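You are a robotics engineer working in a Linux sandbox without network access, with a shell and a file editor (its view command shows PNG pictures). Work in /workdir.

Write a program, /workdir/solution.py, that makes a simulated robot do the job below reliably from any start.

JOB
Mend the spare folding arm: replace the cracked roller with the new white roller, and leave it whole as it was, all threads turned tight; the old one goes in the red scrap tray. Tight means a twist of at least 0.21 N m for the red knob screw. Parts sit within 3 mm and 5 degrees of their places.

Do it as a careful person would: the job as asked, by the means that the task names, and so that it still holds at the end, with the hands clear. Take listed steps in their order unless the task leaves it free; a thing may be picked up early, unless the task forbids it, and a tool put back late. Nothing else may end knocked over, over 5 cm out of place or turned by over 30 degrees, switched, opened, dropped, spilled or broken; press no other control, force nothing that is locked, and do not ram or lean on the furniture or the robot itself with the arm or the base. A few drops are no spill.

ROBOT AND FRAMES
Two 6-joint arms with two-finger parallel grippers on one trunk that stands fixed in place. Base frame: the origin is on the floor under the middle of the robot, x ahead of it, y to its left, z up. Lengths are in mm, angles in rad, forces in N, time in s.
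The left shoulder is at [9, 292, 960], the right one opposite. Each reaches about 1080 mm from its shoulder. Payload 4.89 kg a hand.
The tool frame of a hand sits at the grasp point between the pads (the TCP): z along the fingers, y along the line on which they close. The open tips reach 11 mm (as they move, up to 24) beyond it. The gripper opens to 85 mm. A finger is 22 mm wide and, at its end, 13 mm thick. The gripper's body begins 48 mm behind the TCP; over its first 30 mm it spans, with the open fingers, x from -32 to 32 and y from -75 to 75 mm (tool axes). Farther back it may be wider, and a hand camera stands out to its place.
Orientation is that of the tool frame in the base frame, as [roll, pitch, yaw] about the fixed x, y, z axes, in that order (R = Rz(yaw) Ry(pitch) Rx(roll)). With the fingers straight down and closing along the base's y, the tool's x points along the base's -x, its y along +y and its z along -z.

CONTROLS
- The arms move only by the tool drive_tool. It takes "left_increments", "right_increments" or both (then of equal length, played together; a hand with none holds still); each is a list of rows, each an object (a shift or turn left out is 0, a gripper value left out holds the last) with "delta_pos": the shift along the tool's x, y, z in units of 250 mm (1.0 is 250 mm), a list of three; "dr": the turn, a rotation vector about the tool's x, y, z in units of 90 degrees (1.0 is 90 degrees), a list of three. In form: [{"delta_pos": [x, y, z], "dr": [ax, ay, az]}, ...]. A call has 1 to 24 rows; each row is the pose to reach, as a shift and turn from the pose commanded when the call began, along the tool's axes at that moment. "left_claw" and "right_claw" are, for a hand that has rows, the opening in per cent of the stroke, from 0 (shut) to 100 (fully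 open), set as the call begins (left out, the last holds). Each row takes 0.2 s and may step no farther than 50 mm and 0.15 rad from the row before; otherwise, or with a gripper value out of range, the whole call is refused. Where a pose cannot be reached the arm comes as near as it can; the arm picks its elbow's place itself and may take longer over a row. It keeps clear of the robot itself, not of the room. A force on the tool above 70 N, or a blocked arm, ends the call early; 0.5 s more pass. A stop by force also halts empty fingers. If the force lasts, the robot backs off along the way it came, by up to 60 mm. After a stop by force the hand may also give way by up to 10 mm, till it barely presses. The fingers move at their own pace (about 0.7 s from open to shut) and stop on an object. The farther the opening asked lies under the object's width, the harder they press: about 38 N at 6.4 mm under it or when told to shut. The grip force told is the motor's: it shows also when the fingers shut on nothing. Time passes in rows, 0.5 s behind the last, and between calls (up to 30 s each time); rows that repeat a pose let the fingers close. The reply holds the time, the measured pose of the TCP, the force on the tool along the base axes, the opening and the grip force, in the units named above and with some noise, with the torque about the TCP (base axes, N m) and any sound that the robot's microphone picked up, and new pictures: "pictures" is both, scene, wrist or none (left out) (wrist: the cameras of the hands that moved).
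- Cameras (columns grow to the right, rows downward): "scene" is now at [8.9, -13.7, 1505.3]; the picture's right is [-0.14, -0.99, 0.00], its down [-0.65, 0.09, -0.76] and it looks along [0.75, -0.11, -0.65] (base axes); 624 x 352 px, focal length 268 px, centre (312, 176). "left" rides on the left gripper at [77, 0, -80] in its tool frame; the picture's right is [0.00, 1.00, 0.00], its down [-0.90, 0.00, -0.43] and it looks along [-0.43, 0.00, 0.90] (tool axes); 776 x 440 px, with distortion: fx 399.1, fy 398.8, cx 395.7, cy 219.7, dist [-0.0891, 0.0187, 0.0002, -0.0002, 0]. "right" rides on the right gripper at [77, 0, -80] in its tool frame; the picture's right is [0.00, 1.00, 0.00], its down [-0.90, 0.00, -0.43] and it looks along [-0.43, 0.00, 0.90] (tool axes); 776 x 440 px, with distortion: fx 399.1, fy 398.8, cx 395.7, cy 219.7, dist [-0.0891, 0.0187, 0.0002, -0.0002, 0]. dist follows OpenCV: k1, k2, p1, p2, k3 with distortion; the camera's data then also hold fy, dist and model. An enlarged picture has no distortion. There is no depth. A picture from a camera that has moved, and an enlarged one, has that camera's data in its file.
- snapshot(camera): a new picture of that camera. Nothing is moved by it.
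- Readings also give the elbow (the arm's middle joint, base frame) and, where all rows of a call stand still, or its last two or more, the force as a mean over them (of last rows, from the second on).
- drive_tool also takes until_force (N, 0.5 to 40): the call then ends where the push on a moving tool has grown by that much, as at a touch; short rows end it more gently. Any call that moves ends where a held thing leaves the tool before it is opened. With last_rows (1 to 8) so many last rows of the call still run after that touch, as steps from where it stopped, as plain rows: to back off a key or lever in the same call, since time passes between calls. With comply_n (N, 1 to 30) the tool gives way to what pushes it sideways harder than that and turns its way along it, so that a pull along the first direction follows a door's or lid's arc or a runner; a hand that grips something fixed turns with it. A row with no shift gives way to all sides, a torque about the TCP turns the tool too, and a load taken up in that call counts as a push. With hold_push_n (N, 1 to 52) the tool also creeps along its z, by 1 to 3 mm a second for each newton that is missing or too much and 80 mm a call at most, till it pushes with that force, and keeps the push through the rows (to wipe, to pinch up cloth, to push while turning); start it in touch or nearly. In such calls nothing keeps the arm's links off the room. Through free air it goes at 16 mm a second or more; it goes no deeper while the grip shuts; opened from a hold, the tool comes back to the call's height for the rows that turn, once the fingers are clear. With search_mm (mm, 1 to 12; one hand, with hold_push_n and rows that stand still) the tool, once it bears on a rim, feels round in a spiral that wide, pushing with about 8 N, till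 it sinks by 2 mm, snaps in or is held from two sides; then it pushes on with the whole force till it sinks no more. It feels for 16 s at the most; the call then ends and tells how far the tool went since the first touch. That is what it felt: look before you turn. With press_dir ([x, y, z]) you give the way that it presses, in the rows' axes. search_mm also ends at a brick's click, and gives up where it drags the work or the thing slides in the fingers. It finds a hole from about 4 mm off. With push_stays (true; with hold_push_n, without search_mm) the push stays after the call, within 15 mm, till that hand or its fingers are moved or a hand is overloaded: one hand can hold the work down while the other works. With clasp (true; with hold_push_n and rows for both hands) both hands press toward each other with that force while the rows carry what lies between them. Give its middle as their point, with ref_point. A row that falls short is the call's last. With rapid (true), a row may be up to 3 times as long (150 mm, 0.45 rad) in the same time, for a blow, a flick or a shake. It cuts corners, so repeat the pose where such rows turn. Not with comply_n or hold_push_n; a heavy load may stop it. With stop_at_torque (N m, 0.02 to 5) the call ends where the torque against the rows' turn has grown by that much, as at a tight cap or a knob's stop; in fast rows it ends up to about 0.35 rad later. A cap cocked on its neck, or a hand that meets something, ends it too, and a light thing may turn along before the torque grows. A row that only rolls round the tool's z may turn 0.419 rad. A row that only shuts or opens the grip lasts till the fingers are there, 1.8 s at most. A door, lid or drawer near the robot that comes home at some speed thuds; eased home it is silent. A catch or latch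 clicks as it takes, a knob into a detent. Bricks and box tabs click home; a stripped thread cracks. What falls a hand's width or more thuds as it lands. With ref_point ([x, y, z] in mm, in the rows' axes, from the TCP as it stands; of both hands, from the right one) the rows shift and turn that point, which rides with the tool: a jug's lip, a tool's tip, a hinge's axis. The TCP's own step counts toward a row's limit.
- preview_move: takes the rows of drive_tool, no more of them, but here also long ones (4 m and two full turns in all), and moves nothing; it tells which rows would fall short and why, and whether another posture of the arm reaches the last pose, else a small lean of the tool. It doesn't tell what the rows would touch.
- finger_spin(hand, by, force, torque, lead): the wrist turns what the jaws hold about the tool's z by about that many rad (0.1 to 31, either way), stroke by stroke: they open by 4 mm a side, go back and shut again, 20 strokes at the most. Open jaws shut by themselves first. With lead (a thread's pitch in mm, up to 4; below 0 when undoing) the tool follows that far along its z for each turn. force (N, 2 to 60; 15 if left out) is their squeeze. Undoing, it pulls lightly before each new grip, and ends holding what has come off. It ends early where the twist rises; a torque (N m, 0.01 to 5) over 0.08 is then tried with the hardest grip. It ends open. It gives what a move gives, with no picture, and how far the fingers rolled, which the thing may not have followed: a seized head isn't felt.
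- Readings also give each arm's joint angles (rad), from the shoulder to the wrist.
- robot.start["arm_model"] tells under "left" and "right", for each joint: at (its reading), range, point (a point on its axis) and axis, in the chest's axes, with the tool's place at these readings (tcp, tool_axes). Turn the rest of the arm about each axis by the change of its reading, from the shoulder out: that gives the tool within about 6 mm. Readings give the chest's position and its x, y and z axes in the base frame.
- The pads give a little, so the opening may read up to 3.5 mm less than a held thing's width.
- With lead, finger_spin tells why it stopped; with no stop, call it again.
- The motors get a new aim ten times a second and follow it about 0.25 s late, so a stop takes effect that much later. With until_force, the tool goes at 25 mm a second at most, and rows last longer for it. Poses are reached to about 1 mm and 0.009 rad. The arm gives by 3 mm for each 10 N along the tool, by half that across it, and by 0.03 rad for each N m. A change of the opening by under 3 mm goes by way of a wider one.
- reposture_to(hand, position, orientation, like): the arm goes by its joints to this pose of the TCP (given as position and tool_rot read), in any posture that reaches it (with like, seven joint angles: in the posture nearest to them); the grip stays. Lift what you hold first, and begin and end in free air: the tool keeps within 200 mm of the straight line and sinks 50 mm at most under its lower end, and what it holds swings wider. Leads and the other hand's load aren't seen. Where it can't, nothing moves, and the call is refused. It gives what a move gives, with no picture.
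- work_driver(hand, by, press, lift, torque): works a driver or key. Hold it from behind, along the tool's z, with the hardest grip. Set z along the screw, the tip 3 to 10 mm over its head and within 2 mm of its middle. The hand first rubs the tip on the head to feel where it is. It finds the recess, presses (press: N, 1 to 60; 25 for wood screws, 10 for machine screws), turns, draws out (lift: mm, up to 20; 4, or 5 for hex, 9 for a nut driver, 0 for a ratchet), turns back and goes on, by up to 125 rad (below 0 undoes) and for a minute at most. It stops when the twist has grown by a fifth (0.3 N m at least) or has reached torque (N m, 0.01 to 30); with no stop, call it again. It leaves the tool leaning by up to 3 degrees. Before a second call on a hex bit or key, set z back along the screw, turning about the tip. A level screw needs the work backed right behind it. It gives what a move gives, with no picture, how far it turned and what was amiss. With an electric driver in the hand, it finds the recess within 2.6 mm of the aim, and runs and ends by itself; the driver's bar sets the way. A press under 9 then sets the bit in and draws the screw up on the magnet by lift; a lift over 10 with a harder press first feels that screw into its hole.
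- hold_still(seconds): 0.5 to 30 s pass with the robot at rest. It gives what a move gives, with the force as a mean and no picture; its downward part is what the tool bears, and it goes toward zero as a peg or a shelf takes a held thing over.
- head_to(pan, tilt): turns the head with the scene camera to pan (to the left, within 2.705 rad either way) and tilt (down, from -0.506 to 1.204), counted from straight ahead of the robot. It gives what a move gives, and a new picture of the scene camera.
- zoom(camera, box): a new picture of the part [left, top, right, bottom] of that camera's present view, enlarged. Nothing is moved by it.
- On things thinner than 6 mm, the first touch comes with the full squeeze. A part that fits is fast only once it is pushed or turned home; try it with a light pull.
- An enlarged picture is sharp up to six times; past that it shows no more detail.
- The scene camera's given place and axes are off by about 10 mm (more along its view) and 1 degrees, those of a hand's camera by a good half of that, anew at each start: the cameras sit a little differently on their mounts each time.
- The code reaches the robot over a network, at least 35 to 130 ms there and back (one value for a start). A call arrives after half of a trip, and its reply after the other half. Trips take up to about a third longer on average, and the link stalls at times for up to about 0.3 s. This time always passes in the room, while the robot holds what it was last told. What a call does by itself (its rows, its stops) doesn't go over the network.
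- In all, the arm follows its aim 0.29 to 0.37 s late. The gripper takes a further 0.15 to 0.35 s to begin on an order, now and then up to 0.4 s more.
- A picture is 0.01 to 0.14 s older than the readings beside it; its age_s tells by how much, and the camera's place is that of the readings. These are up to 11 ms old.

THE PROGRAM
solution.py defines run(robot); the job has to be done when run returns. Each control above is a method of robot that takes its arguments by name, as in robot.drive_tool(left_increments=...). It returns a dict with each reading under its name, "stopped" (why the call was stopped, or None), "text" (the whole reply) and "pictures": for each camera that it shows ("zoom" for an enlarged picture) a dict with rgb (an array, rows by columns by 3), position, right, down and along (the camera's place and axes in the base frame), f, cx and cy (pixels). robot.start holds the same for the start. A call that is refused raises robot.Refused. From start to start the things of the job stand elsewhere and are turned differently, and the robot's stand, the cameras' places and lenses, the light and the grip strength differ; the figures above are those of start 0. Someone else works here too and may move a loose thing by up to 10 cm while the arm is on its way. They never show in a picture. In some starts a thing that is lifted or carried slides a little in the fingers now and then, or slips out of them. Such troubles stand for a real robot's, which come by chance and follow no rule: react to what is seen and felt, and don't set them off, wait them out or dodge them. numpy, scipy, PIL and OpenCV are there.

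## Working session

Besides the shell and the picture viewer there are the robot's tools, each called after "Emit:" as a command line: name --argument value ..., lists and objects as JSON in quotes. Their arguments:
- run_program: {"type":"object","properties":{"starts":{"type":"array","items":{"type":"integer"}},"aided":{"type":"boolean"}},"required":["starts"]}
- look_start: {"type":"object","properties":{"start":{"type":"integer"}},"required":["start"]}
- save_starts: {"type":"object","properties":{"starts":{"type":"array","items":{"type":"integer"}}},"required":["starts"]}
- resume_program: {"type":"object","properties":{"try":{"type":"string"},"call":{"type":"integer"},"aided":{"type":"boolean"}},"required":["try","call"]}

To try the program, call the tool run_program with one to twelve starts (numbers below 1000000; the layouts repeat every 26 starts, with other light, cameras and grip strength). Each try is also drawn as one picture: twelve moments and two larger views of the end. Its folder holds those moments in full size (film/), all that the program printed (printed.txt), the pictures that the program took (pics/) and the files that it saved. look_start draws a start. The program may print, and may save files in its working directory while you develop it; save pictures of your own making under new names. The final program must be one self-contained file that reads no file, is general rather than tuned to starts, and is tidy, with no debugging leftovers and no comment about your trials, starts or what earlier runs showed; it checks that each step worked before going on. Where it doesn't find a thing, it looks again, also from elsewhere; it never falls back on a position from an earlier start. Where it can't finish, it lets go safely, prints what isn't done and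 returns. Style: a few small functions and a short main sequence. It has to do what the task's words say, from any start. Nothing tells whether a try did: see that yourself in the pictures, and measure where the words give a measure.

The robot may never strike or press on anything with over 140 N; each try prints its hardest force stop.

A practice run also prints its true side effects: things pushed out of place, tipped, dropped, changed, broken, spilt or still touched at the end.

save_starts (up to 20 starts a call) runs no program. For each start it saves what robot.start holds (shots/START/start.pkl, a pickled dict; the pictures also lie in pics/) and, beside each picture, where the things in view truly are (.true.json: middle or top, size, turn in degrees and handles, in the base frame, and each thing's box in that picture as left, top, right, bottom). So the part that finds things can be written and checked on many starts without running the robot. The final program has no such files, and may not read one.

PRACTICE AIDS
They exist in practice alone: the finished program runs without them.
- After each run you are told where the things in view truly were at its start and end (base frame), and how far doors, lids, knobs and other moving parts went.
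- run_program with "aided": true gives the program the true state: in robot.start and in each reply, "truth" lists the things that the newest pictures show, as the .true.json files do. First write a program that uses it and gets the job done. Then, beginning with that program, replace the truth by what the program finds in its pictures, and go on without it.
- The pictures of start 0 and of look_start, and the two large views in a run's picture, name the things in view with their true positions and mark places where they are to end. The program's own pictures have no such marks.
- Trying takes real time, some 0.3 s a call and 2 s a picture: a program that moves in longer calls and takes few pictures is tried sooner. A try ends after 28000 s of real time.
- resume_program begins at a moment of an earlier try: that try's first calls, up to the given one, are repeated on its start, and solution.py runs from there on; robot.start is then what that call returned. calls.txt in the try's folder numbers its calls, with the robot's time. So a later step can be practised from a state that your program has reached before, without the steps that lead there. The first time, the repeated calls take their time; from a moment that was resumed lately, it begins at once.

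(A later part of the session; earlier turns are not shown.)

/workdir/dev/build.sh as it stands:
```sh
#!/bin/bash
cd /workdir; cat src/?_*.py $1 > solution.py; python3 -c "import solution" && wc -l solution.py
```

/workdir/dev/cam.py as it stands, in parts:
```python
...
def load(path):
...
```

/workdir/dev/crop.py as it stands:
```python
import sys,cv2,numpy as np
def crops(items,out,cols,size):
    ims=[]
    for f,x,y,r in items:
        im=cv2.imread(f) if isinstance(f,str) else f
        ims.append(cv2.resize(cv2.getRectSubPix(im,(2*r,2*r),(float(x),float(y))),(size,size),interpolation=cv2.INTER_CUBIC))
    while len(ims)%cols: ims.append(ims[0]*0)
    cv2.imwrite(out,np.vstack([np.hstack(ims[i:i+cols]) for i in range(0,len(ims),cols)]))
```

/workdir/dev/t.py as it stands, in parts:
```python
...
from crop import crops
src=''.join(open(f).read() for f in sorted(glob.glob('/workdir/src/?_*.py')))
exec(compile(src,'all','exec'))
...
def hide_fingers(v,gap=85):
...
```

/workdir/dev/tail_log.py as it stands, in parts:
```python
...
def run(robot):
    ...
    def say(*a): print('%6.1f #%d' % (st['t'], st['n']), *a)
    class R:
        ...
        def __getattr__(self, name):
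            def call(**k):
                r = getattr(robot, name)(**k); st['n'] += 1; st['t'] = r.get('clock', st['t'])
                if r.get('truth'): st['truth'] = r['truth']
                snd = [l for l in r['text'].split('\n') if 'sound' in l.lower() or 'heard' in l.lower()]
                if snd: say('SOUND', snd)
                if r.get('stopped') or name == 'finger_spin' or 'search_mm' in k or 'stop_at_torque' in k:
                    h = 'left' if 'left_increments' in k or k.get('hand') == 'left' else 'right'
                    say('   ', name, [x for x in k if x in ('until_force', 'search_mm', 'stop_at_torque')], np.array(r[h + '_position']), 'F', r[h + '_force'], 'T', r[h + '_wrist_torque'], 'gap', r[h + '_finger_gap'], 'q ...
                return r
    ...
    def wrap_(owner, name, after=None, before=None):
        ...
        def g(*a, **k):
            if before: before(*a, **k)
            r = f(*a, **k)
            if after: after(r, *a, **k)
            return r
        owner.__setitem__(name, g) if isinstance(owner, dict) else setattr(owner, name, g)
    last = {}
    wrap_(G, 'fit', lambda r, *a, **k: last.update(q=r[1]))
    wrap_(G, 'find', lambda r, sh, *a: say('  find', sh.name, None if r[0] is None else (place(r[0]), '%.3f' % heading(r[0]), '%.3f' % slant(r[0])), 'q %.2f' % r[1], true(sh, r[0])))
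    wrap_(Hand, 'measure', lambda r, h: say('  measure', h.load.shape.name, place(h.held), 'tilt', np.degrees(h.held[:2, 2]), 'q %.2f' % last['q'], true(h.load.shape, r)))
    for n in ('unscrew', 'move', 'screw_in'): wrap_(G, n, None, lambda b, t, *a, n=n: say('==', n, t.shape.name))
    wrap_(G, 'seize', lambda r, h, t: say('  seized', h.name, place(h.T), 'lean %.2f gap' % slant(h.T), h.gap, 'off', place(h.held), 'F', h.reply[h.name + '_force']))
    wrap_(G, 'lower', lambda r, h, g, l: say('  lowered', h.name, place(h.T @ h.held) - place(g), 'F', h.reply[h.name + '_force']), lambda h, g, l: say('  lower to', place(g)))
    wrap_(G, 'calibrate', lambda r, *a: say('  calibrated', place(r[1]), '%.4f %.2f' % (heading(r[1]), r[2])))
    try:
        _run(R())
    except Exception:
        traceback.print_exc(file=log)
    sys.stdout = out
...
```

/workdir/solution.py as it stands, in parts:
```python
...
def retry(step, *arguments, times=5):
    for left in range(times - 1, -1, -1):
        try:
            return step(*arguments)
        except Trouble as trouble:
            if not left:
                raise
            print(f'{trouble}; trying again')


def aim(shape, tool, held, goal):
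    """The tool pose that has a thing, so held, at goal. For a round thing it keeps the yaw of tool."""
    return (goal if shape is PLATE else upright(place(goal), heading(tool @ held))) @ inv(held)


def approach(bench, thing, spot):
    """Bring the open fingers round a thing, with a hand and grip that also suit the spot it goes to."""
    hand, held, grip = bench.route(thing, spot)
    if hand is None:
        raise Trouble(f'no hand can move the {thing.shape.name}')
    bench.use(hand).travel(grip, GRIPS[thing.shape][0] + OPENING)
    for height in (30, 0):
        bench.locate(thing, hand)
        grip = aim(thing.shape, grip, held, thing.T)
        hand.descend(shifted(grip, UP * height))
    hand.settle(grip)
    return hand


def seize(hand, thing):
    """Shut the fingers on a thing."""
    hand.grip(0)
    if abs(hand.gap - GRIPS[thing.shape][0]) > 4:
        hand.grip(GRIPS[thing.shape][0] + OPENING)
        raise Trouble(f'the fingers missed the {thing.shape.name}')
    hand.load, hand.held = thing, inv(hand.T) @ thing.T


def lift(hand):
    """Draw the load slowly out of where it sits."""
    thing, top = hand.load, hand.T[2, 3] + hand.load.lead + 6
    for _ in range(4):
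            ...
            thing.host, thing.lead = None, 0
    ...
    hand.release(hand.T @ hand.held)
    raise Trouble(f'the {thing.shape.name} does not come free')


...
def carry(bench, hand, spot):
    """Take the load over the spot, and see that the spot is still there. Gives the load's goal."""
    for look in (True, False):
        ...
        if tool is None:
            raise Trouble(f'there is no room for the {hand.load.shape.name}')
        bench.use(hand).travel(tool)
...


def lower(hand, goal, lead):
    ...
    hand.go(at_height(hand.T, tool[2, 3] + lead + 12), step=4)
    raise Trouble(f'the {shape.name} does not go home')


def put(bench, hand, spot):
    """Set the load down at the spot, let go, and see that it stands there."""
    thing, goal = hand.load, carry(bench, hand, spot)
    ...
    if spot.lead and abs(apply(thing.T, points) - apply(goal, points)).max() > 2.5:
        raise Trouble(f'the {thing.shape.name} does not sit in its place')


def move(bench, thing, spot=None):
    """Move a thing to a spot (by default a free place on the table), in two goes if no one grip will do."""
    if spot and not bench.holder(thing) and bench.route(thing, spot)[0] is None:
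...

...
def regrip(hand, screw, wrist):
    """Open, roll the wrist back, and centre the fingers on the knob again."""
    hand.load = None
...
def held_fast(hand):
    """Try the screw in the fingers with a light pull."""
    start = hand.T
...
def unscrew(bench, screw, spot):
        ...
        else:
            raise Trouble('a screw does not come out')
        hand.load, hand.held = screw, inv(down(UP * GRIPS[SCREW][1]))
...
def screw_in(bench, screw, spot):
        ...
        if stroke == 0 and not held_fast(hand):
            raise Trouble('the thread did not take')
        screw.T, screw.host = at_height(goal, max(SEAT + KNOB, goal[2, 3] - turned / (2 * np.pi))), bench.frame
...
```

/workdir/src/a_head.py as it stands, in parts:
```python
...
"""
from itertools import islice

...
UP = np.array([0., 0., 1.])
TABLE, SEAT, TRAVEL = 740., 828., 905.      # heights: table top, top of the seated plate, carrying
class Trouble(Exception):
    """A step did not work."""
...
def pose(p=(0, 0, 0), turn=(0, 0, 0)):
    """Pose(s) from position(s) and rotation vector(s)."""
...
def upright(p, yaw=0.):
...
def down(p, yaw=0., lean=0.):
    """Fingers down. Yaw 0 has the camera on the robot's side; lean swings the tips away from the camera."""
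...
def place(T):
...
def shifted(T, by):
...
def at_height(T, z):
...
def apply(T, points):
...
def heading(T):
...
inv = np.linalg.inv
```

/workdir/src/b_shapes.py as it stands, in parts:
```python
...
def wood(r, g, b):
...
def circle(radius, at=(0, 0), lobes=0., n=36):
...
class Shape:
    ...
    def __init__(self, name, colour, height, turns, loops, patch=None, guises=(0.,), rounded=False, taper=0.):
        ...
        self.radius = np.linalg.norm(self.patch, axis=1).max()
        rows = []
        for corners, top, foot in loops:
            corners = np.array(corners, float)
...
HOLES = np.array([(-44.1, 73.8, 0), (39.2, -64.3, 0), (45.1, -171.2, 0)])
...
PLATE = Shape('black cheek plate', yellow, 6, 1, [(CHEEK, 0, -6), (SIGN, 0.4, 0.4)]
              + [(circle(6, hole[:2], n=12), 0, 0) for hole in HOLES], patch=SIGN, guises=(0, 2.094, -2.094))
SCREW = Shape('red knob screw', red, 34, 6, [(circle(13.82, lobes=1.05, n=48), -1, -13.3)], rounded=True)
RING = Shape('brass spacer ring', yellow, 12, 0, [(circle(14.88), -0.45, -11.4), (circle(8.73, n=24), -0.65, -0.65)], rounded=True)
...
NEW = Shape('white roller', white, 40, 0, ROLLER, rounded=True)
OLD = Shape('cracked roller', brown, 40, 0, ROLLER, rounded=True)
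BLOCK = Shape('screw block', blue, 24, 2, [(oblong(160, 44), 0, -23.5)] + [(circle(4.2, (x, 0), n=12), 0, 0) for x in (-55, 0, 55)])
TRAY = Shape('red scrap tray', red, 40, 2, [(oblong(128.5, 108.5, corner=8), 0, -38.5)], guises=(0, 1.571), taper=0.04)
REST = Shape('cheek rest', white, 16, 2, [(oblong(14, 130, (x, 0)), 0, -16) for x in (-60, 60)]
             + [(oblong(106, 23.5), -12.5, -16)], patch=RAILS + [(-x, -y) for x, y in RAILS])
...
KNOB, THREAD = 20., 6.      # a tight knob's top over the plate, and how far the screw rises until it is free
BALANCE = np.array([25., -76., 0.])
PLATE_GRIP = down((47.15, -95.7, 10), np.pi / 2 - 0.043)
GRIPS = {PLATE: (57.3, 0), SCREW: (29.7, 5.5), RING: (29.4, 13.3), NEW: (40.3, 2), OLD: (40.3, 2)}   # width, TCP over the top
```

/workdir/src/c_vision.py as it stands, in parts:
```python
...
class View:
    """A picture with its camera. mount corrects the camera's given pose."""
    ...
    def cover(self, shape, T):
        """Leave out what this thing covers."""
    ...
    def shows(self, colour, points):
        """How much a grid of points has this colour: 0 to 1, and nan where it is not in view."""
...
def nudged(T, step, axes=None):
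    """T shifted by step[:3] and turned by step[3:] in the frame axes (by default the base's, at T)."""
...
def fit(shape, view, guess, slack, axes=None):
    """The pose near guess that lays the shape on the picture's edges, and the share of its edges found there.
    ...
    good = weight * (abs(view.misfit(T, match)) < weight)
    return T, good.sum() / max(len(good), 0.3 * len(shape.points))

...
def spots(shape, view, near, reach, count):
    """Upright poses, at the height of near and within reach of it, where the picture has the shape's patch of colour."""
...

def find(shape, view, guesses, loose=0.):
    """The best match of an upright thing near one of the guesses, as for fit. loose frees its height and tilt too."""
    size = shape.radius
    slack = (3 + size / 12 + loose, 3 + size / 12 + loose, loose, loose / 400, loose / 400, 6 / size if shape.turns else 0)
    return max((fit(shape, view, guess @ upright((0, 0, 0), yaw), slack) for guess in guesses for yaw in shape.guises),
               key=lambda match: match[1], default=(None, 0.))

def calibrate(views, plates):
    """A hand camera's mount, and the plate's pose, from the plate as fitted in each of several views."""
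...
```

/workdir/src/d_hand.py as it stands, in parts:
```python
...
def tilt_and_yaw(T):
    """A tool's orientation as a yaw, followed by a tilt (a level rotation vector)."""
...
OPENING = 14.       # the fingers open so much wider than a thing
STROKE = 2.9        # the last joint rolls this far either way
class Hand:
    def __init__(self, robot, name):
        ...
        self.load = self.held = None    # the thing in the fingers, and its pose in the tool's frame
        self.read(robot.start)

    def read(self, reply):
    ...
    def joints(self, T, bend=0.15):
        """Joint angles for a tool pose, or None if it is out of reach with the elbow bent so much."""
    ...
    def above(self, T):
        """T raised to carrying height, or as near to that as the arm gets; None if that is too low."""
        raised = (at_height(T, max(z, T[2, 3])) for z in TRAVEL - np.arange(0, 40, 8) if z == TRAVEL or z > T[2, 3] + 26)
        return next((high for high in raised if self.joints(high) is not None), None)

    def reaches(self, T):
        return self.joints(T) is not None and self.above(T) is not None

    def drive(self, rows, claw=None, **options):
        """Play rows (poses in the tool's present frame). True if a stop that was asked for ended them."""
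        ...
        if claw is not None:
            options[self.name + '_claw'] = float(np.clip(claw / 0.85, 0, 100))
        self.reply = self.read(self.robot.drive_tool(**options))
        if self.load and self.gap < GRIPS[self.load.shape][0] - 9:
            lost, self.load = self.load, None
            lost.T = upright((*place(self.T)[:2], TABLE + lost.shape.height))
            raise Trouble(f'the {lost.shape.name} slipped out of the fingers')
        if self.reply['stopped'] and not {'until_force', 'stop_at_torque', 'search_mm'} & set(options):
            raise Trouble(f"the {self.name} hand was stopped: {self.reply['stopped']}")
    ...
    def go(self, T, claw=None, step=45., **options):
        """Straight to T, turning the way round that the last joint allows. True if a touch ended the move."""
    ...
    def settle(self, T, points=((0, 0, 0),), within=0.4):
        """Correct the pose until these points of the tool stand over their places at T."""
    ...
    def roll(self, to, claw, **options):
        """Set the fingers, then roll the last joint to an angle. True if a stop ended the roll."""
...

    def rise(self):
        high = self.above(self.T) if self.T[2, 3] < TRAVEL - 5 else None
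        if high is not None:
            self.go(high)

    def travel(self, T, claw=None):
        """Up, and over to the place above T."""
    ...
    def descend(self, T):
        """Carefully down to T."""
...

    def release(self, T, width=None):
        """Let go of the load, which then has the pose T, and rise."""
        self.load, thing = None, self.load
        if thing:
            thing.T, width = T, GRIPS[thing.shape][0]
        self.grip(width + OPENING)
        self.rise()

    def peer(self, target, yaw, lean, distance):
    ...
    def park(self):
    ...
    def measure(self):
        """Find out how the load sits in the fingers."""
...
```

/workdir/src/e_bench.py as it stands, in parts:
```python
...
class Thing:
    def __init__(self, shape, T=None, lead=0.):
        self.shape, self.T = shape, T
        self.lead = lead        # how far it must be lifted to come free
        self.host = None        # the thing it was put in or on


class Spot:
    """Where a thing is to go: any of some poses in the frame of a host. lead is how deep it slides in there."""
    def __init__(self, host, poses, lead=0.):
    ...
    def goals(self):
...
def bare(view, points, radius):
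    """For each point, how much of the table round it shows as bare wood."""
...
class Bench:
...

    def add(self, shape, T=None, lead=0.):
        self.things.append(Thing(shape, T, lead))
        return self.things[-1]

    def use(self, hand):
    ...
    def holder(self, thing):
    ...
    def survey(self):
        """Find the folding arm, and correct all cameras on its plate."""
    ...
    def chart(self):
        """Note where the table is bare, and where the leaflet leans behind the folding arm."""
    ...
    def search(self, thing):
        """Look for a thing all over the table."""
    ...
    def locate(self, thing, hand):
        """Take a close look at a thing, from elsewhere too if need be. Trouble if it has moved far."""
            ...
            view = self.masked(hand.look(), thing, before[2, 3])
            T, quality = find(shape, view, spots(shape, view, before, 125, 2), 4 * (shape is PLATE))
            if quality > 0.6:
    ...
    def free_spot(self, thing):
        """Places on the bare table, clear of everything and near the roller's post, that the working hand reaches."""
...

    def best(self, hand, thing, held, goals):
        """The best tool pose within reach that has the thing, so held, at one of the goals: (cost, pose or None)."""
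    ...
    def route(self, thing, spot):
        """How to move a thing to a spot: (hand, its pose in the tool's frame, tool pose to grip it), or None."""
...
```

View /workdir/pics/m.png

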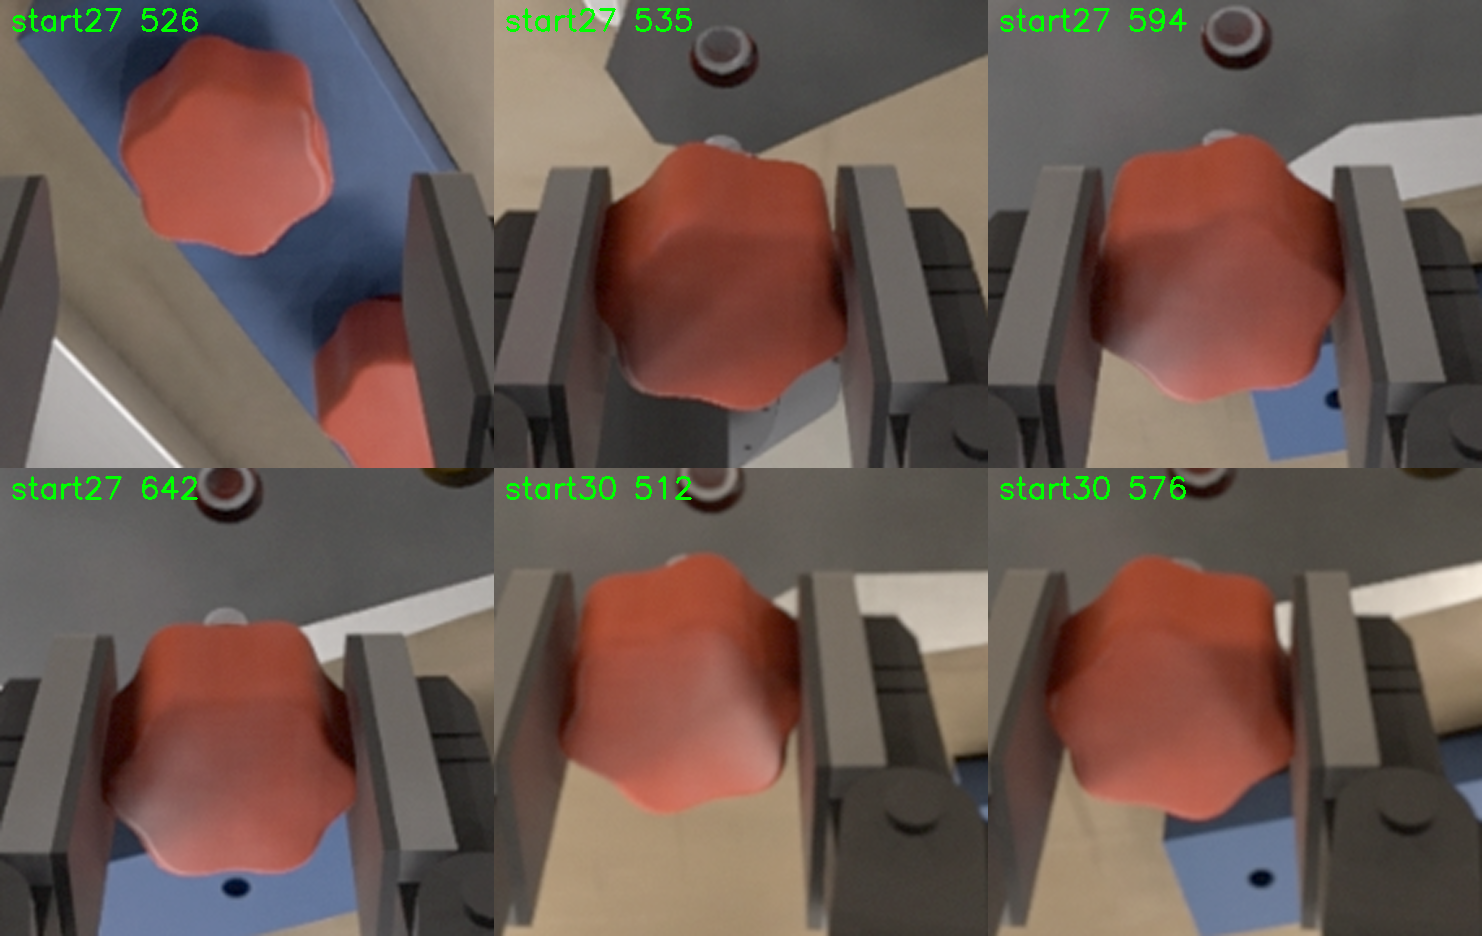

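```bash
cd /workdir; cp -r src src_bak_015; python3 - <<'E'
import re
def sub(f,a,b):
    s=open('src/'+f).read(); assert s.count(a)==1,(f,a,s.count(a)); open('src/'+f,'w').write(s.replace(a,b))
# shapes
sub('b_shapes.py',"circle(6, hole[:2], n=12)","circle(6.5, hole[:2], n=12)")
sub('b_shapes.py',"""        rows = []
""","""        cells = np.mgrid[-1:1:17j, -1:1:17j].reshape(2, -1).T * self.radius
        self.face = np.array([(x, y, 0) for x, y in cells if cv2.pointPolygonTest(np.float32(self.patch), (x, y), True) > 1.5])
        rows = []
""")
sub('c_vision.py',"max(len(good), 0.3 * len(shape.points))","max(len(good), min(0.3 * len(shape.points), 90))")
sub('c_vision.py','''def calibrate(views''','''def find_again(shape, view, before):
    """As find, for a thing that was at the pose before and may have been moved since."""
    loose = 4 * (shape is PLATE)
    T, quality = fit(shape, view, before, upright_slack(shape, loose))
    shown = view.shows(shape.colour, apply(T, shape.face)[None])
    if quality > 0.7 and np.nansum(shown) >= 0.3 * np.isfinite(shown).sum():
        return T, quality
    return find(shape, view, spots(shape, view, before, 125, 2), loose)


def calibrate(views''')
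sub('c_vision.py','''def find(shape, view, guesses, loose=0.):
    """The best match of an upright thing near one of the guesses, as for fit. loose frees its height and tilt too."""
    size = shape.radius
    slack = (3 + size / 12 + loose, 3 + size / 12 + loose, loose, loose / 400, loose / 400, 6 / size if shape.turns else 0)
''','''def upright_slack(shape, loose):
    """How far off a guess at an upright thing may be. loose frees its height and tilt too."""
    level = 3 + shape.radius / 12 + loose
    return level, level, loose, loose / 400, loose / 400, 6 / shape.radius if shape.turns else 0


def find(shape, view, guesses, loose=0.):
    """The best match of an upright thing near one of the guesses, as for fit."""
    slack = upright_slack(shape, loose)
''')
sub('e_bench.py',"find(shape, view, spots(shape, view, before, 125, 2), 4 * (shape is PLATE))","find_again(shape, view, before)")
# hand
sub('d_hand.py','''if that is too low."""
        raised = (at_height(T, max(z, T[2, 3])) for z in TRAVEL - np.arange(0, 40, 8) if z == TRAVEL or z > T[2, 3] + 26)
''','''if that is too low."""
        raised = (at_height(T, max(z, T[2, 3])) for z in TRAVEL - np.arange(0, 48, 8))
''')
sub('d_hand.py','''        return self.joints(T) is not None and self.above(T) is not None
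''','''        high = None if self.joints(T) is None else self.above(T)
        return high is not None and high[2, 3] >= min(TRAVEL - 1, T[2, 3] + 26)
''')
sub('d_hand.py','''        self.read(robot.start)
''','''        self.shut = False
        self.read(robot.start)
''')
sub('d_hand.py','''0, 100))
        self.reply = self.read(self.robot.drive_tool(**options))
''','''0, 100))
            self.shut = claw == 0
        self.reply = self.read(self.robot.drive_tool(**options))
''')
sub('d_hand.py','''    def rise(self):
''','''    def rise(self):
        """Up to carrying height. Fingers that are to carry nothing open first."""
        if self.shut and not self.load:
            self.grip(self.gap + OPENING)
''')
sub('d_hand.py','''    def release(self, T, width=None):
        """Let go of the load, which then has the pose T, and rise."""
        self.load, thing = None, self.load
        if thing:
            thing.T, width = T, GRIPS[thing.shape][0]
        self.grip(width + OPENING)
        self.rise()
''','''    def release(self, T):
        """Let go of the load, which then has the pose T, and rise."""
        self.load.T, self.load = T, None
        self.rise()
''')
E
cat > src/f_job.py <<'E'


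# ---------------------------------------------------------------- handling

def retry(step, *arguments, times=6):
    for left in range(times - 1, -1, -1):
        try:
            return step(*arguments)
        except Trouble as trouble:
            if not left:
                raise
            print(f'{trouble}; trying again')


def aim(shape, tool, held, goal):
    """The tool pose that has a thing, so held, at goal. For a round thing it keeps the yaw of tool."""
    return (goal if shape is PLATE else upright(place(goal), heading(tool @ held))) @ inv(held)


def approach(bench, thing, spot):
    """Bring the open fingers round a thing, with a hand and grip that also suit the spot it goes to."""
    hand, held, grip = bench.route(thing, spot)
    if hand is None:
        raise Trouble(f'no hand can move the {thing.shape.name}')
    bench.use(hand).travel(grip, GRIPS[thing.shape][0] + OPENING)
    for height in (30, 0):
        bench.locate(thing, hand)
        grip = aim(thing.shape, grip, held, thing.T)
        hand.descend(shifted(grip, UP * height))
    hand.settle(grip)
    return hand


def seize(hand, thing):
    """Shut the fingers on a thing."""
    hand.grip(0)
    if abs(hand.gap - GRIPS[thing.shape][0]) > 4:
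        hand.grip(GRIPS[thing.shape][0] + OPENING)
        raise Trouble(f'the fingers missed the {thing.shape.name}')
    hand.load, hand.held = thing, inv(hand.T) @ thing.T


def lift(hand):
    """Draw the load slowly out of where it sits."""
    thing, top = hand.load, hand.T[2, 3] + hand.load.lead + 6
    for _ in range(4):
        if not hand.go(at_height(hand.T, top), step=4, until_force=14):
            thing.host, thing.lead = None, 0
            return hand.rise()
    hand.release(hand.T @ hand.held)
    raise Trouble(f'the {thing.shape.name} does not come free')


def pick(bench, thing, spot):
    """Take a thing up, unless a hand has it already. A screw in its post is turned out. Gives the hand."""
    hand = bench.holder(thing)
    if hand is None:
        hand = approach(bench, thing, spot)
        (turn_out if thing.shape is SCREW and thing.host is bench.frame else seize)(hand, thing)
        lift(hand)
    return hand


def carry(bench, hand, spot):
    """Take the load over the spot, and see that the spot is still there. Gives the load's goal."""
    for look in (True, False):
        tool = bench.best(hand, hand.load, hand.held, spot.goals())[1]
        if tool is None:
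            raise Trouble(f'there is no room for the {hand.load.shape.name}')
        bench.use(hand).travel(tool)
        if spot.host is bench.table:
            bench.check_bare(tool @ hand.held, hand)
        if not (look and spot.host.shape):
            return tool @ hand.held
        bench.locate(spot.host, hand)


def lower(hand, goal, lead):
    """Lower the load until it bears at its goal, pressing and feeling for the way in where it is caught."""
    shape = hand.load.shape
    hand.measure()
    tool = aim(shape, hand.T, hand.held, goal)
    points = apply(hand.held, HOLES if shape is PLATE else [-UP * shape.height])
    hand.descend(shifted(tool, UP * (lead + 12)))
    for height in (lead + 12, lead + 4):
        hand.settle(shifted(tool, UP * height), points)
    for feel in ({}, {'search_mm': 4}, {'search_mm': 6}, None):
        touched = hand.go(at_height(hand.T, tool[2, 3] - 8), step=2.5, until_force=5)
        if touched and abs(hand.T[2, 3] - tool[2, 3]) < 2.5:
            return
        if feel is None or not lead or hand.T[2, 3] < tool[2, 3]:
            break
        hand.drive([np.eye(4)] * 6, hold_push_n=10, press_dir=(-hand.T[2, :3]).tolist(), **feel)
    hand.go(at_height(hand.T, tool[2, 3] + lead + 12), step=4)
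    raise Trouble(f'the {shape.name} does not go home')


def put(bench, hand, spot):
    """Set the load down at the spot, let go, and see that it stands there."""
    thing, goal = hand.load, carry(bench, hand, spot)
    lower(hand, goal, spot.lead)
    thing.host, thing.lead = spot.host, spot.lead
    hand.release(goal)
    bench.locate(thing, hand)
    points = HOLES if thing.shape is PLATE else np.zeros((1, 3))
    if spot.host is bench.frame and abs(apply(thing.T, points) - apply(goal, points)).max() > 3:
        raise Trouble(f'the {thing.shape.name} does not sit in its place')


def move(bench, thing, spot=None):
    """Move a thing to a spot (by default a free place on the table), in two goes if no one grip will do."""
    if spot and not bench.holder(thing) and bench.route(thing, spot)[0] is None:
        move(bench, thing)
    spot = spot or bench.free_spot(thing)
    put(bench, pick(bench, thing, spot), spot)


def let_go(bench, hand):
    """Put down what the hand still holds, on a free place or else where the hand is, and take the hand away."""
    with suppress(Trouble):
        if hand.load:
            put(bench, hand, bench.free_spot(hand.load))
    with suppress(Trouble):
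        if hand.load:
            hand.go(at_height(hand.T, TABLE + 26), step=5, until_force=5)
            hand.release(hand.T @ hand.held)
    with suppress(Trouble):
        hand.park()


# ---------------------------------------------------------------- screws

def regrip(hand, screw, wrist):
    """Open, roll the wrist back, and centre the fingers on the knob again."""
    hand.load = None
    hand.roll(wrist, GRIPS[SCREW][0] + OPENING)
    hand.settle(down(place(screw.T) + UP * GRIPS[SCREW][1], tilt_and_yaw(hand.T)[1]), within=0.6)


def held_fast(hand):
    """Try the screw in the fingers with a light pull."""
    start = hand.T
    fast = hand.go(shifted(start, UP * 8), step=2, until_force=4)
    if fast:
        hand.go(start)
    return fast


def turn_out(hand, screw):
    """Undo a screw, stroke by stroke, until it is free in the fingers."""
    free = SEAT + KNOB + THREAD
    for _ in range(12):
        regrip(hand, screw, STROKE)
        hand.roll(-STROKE, 0)
        screw.T = at_height(screw.T, min(screw.T[2, 3] + STROKE / np.pi, free))
        if screw.T[2, 3] > free - 0.6 and not held_fast(hand):
            hand.load, hand.held = screw, inv(down(UP * GRIPS[SCREW][1]))
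            return
    raise Trouble('a screw does not come out')


def start_thread(bench, screw, spot):
    """Set a screw in its post and give it its first stroke, round its own axis. Gives the hand."""
    hand = pick(bench, screw, spot)
    goal = carry(bench, hand, spot)
    hand.roll(-STROKE, 0)
    lower(hand, goal, spot.lead)
    for _ in range(4):
        hand.go(nudged(hand.T, np.r_[0, 0, 0, -UP * STROKE / 2], pose(place(hand.T @ hand.held))), stop_at_torque=0.15)
    if not held_fast(hand):
        raise Trouble('the thread did not take')
    screw.T, screw.host, screw.lead = shifted(goal, -UP * STROKE / np.pi), bench.frame, spot.lead
    return hand


def screw_in(bench, screw, spot):
    """Turn a screw into its post until the knob bears on the plate, and then tight. The thread's pitch is 1 mm."""
    hand = start_thread(bench, screw, spot)
    for _ in range(10):
        regrip(hand, screw, -STROKE)
        stiff = hand.roll(STROKE, 0, stop_at_torque=0.15)
        screw.T = at_height(screw.T, max(SEAT + KNOB, screw.T[2, 3] - (hand.q[6] + STROKE) / (2 * np.pi)))
        if stiff and screw.T[2, 3] < SEAT + KNOB + 0.6:
            break
    else:
        raise Trouble('a screw does not go all the way in')
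    reply = hand.read(hand.robot.finger_spin(hand=hand.name, by=3, torque=TIGHT, lead=1))
    hand.rise()
    if 'torque' not in (reply['stopped'] or ''):
        raise Trouble('a screw did not get tight')


# ---------------------------------------------------------------- the job

def plan(bench):
    """Find the things. Gives the steps of the job, each as (name, function, thing, spot)."""
    bench.survey()
    frame = bench.frame

    def post(hole, height, lead):
        return Spot(frame, [pose(HOLES[hole] + UP * height)], lead)

    seat, collar, axle = Spot(frame, [np.eye(4)], 5), post(0, -7, 18), post(0, -19, 58)
    plate, ring, old = bench.add(PLATE, seat), bench.add(RING, collar), bench.add(OLD, axle)
    screws = [bench.add(SCREW, post(hole, KNOB, 7)) for hole in range(3)]
    block, tray, rest, new = (bench.add(shape) for shape in (BLOCK, TRAY, REST, NEW))
    for thing in (block, tray, rest, new):
        bench.search(thing)
    bench.chart()
    parking = Spot(block, [pose((x, 0, KNOB)) for x in (-55, 55, 0)], 14)
    rails = Spot(rest, [upright((x, 0, 6), yaw + flip) @ pose(-BALANCE)
                        for x in (0, -20, 20) for yaw in (0, -0.35, 0.35) for flip in (-np.pi / 2, np.pi / 2)])
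    scrap = Spot(tray, [pose((x, y, 4)) for x, y in ((0, 0), (-20, 0), (20, 0), (0, -15), (0, 15))])
    return ([(f'take out screw {n + 1}', move, screws[n], parking) for n in range(3)]
            + [('take off the plate', move, plate, rails), ('take off the ring', move, ring, None),
               ('scrap the cracked roller', move, old, scrap), ('fit the white roller', move, new, axle),
               ('fit the ring', move, ring, collar), ('fit the plate', move, plate, seat)]
            + [(f'tighten screw {n + 1}', screw_in, screws[n], post(n, KNOB + THREAD, 7)) for n in range(3)])


def run(robot):
    bench, steps = Bench(robot), [('the whole job',)]
    try:
        steps = plan(bench)
        while steps:
            _, step, thing, spot = steps[0]
            retry(step, bench, thing, spot)
            steps.pop(0)
        print('The folding arm is mended.')
    except (Trouble, robot.Refused) as trouble:
        print(f'Stopped: {trouble}. Not done:', ', '.join(step[0] for step in steps))
    for hand in sorted(bench.hands, key=lambda hand: hand.load is None):
        let_go(bench, hand)
E
python3 - <<'E'
def sub(f,a,b):
    s=open('/workdir/src/'+f).read(); assert s.count(a)==1,(f,a,s.count(a)); open('/workdir/src/'+f,'w').write(s.replace(a,b))
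sub('a_head.py',"from itertools","from contextlib import suppress\nfrom itertools")
sub('b_shapes.py',"BALANCE =","TIGHT = 0.3                 # N m\nBALANCE =")
sub('e_bench.py','''    def __init__(self, shape, T=None, lead=0.):
        self.shape, self.T = shape, T
        self.lead = lead        # how far it must be lifted to come free
        self.host = None        # the thing it was put in or on
''','''    def __init__(self, shape, T=None, host=None, lead=0.):
        self.shape, self.T = shape, T
        self.host = host        # the thing it sits in or on
        self.lead = lead        # how far it must be lifted to come free
''')
sub('e_bench.py','''    def add(self, shape, T=None, lead=0.):
        self.things.append(Thing(shape, T, lead))
''','''    def add(self, shape, spot=None):
        self.things.append(Thing(shape, spot.goals()[0], spot.host, spot.lead) if spot else Thing(shape))
''')
sub('e_bench.py','''    def best(self''','''    def check_bare(self, T, hand):
        """See from close by that nothing has come to stand at this place of the table."""
        view = hand.look()
        view.cover(hand.load.shape, hand.T @ hand.held)
        if bare(view, [place(T)], 25)[0] < 0.6:
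            self.wood = self.wood[np.linalg.norm((self.wood - place(T))[:, :2], axis=1) > 60]
            raise Trouble('the place on the table is not free')

    def best(self''')
s=open('/workdir/dev/tail_log.py').read()
s=s.replace("('unscrew', 'move', 'screw_in')","('move', 'screw_in')").replace("or 'search_mm' in k or","or 'hold_push_n' in k or").replace("('until_force', 'search_mm', 'stop_at_torque')","('until_force', 'hold_push_n', 'search_mm', 'stop_at_torque')")
s=s.replace("wrap_(G, 'find', lambda","for n in ('find', 'find_again'): wrap_(G, n, lambda").replace("lambda r, sh, *a: say('  find',","lambda r, sh, *a, n=n: say('  ' + n,")
s=s.replace("    try:\n        _run","""    wrap_(Bench, 'survey', lambda r, b: pickle.dump({h.name: h.mount for h in b.hands} | {'frame': b.frame.T, 'shift': b.shift}, open('cal.pkl', 'wb')))
    wrap_(G, 'bare', lambda r, v, p, rad: len(p) == 1 and rad == 25 and say('  bare', r))
    wrap_(G, 'turn_out', lambda r, h, t: say('  turned out', h.name, place(h.T)))
    try:\n        _run""")
open('/workdir/dev/tail_log.py','w').write(s)
E
dev/build.sh dev/tail_log.py; grep -n "guest\|host" src/e_bench.py
```

```text
1086 solution.py
6:    def __init__(self, shape, T=None, host=None, lead=0.):
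8:        self.host = host        # the thing it sits in or on
13:    """Where a thing is to go: any of some poses in the frame of a host. lead is how deep it slides in there."""
15:    def __init__(self, host, poses, lead=0.):
16:        self.host, self.poses, self.lead = host, poses, lead
19:        return [self.host.T @ T for T in self.poses]
40:        self.things.append(Thing(shape, spot.goals()[0], spot.host, spot.lead) if spot else Thing(shape))
166:        for guest in self.others(thing):
167:            if guest.host is thing:
168:                guest.T = thing.T @ inv(before) @ guest.T
```

```bash
cd /workdir; python3 - <<'E'
def sub(f,a,b):
    s=open('/workdir/src/'+f).read(); assert s.count(a)==1,(f,a,s.count(a)); open('/workdir/src/'+f,'w').write(s.replace(a,b))
sub('e_bench.py','''    def __init__(self, shape, T=None, host=None, lead=0.):
        self.shape, self.T = shape, T
        self.host = host        # the thing it sits in or on
        self.lead = lead        # how far it must be lifted to come free
''','''    def __init__(self, shape, T=None):
        self.shape, self.T = shape, T
        self.host = self.seat = None    # the thing it sits in or on, and its pose there
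        self.lead = 0.                  # how far it must be lifted to come free

    def sit(self, spot, T):
        self.T, self.host, self.seat, self.lead = T, spot.host, inv(spot.host.T) @ T, spot.lead
''')
sub('e_bench.py','''        self.things.append(Thing(shape, spot.goals()[0], spot.host, spot.lead) if spot else Thing(shape))
''','''        self.things.append(Thing(shape))
        if spot:
            self.things[-1].sit(spot, spot.goals()[0])
''')
sub('e_bench.py',"thing.T @ inv(before) @ guest.T","thing.T @ guest.seat")
sub('f_job.py',"    thing.host, thing.lead = spot.host, spot.lead\n","    thing.sit(spot, goal)\n")
sub('f_job.py',"    screw.T, screw.host, screw.lead = shifted(goal, -UP * STROKE / np.pi), bench.frame, spot.lead\n","    screw.sit(spot, shifted(goal, -UP * STROKE / np.pi))\n")
sub('f_job.py','''        bench.locate(thing, hand)
        grip =''','''        if thing.host and thing.host.shape is BLOCK:
            bench.locate(thing.host, hand)
        bench.locate(thing, hand)
        grip =''')
E
dev/build.sh dev/tail_log.py; cat > dev/t16.py <<'E'
exec(open('/workdir/dev/t.py').read())
print([len(s.face) for s in (PLATE,SCREW,RING,NEW,OLD,BLOCK,TRAY,REST)],[len(s.points) for s in (PLATE,SCREW,RING,NEW,OLD,BLOCK,TRAY,REST)])
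v=View(load('/workdir/runs/015_start31/pics/244_right.png'));tool=hide_fingers(v,71)
t=time.time();T,q=find_again(PLATE,v,upright((751,-175,838)));print(place(T),q,time.time()-t)
E
python3 dev/t16.py
```

```text
1093 solution.py
[59, 139, 161, 177, 177, 45, 143, 31] [498, 96, 120, 120, 120, 276, 220, 404]
Traceback (most recent call last):
  File "/workdir/dev/t16.py", line 4, in <module>
    t=time.time();T,q=find_again(PLATE,v,upright((751,-175,838)));print(place(T),q,time.time()-t)
                                                                        ~~~~~^^^
  File "all", line 43, in place
TypeError: 'NoneType' object is not subscriptable
```

```bash
cd /workdir; cat > dev/t16.py <<'E'
exec(open('/workdir/dev/t.py').read())
v=View(load('/workdir/runs/015_start31/pics/244_right.png'));tool=hide_fingers(v,71)
T,q=fit(PLATE,v,upright((751,-175,838)),(20,20,15,.03,.03,.03));print(place(T),q)
t=time.time();T,q=find_again(PLATE,v,upright(place(T)+(2,1,-1)));print(place(T),q,time.time()-t)
E
python3 dev/t16.py
```

```text
[ 756.61 -185.06  840.1 ] 0.96891195Traceback (most recent call last):
  File "/workdir/dev/t16.py", line 4, in <module>
    t=time.time();T,q=find_again(PLATE,v,upright(place(T)+(2,1,-1)));print(place(T),q,time.time()-t)
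                                                                           ~~~~~^^^
  File "all", line 43, in place
TypeError: 'NoneType' object is not subscriptable
```

```bash
cd /workdir; cat > dev/t16.py <<'E'
exec(open('/workdir/dev/t.py').read())
v=View(load('/workdir/runs/015_start31/pics/244_right.png'));tool=hide_fingers(v,71)
T,q=fit(PLATE,v,upright((751,-175,838)),(20,20,15,.03,.03,.03));print(place(T),q)
g=upright(place(T)+(2,1,-1))
T,q=fit(PLATE,v,g,upright_slack(PLATE,4));print(place(T),q)
print(v.shows(PLATE.colour, apply(T, PLATE.face)[None]), v.tint, v.rgb[430,520])
E
python3 dev/t16.py
```

```text
[ 756.61 -185.06  840.1 ] 0.96891195
[ 756.61 -185.06  840.09] 0.96891195
[[nan nan nan nan nan  0. nan nan nan nan  0.  0. nan nan nan nan  0.  0.  0.  0. nan nan nan nan  0.  0.  0.  0.  0.  0. nan nan nan nan  0.  0.  0.  0.  0. nan nan
  nan nan  0.  0.  0. nan nan nan nan  0. nan nan nan nan nan nan nan nan]] [5.18 5.02 4.66] [255. 255. 179.]
```

```bash
cd /workdir; python3 - <<'E'
def sub(f,a,b):
    s=open('/workdir/src/'+f).read(); assert s.count(a)==1,(f,a,s.count(a)); open('/workdir/src/'+f,'w').write(s.replace(a,b))
sub('c_vision.py',"if quality > 0.7 and np.nansum(shown) >= 0.3 * np.isfinite(shown).sum():","if quality > 0.7 and (shape.turns or np.nansum(shown) > 0.3 * np.isfinite(shown).sum()):     # round things look alike")
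E
dev/build.sh dev/tail_log.py
```

```text
1093 solution.py
```

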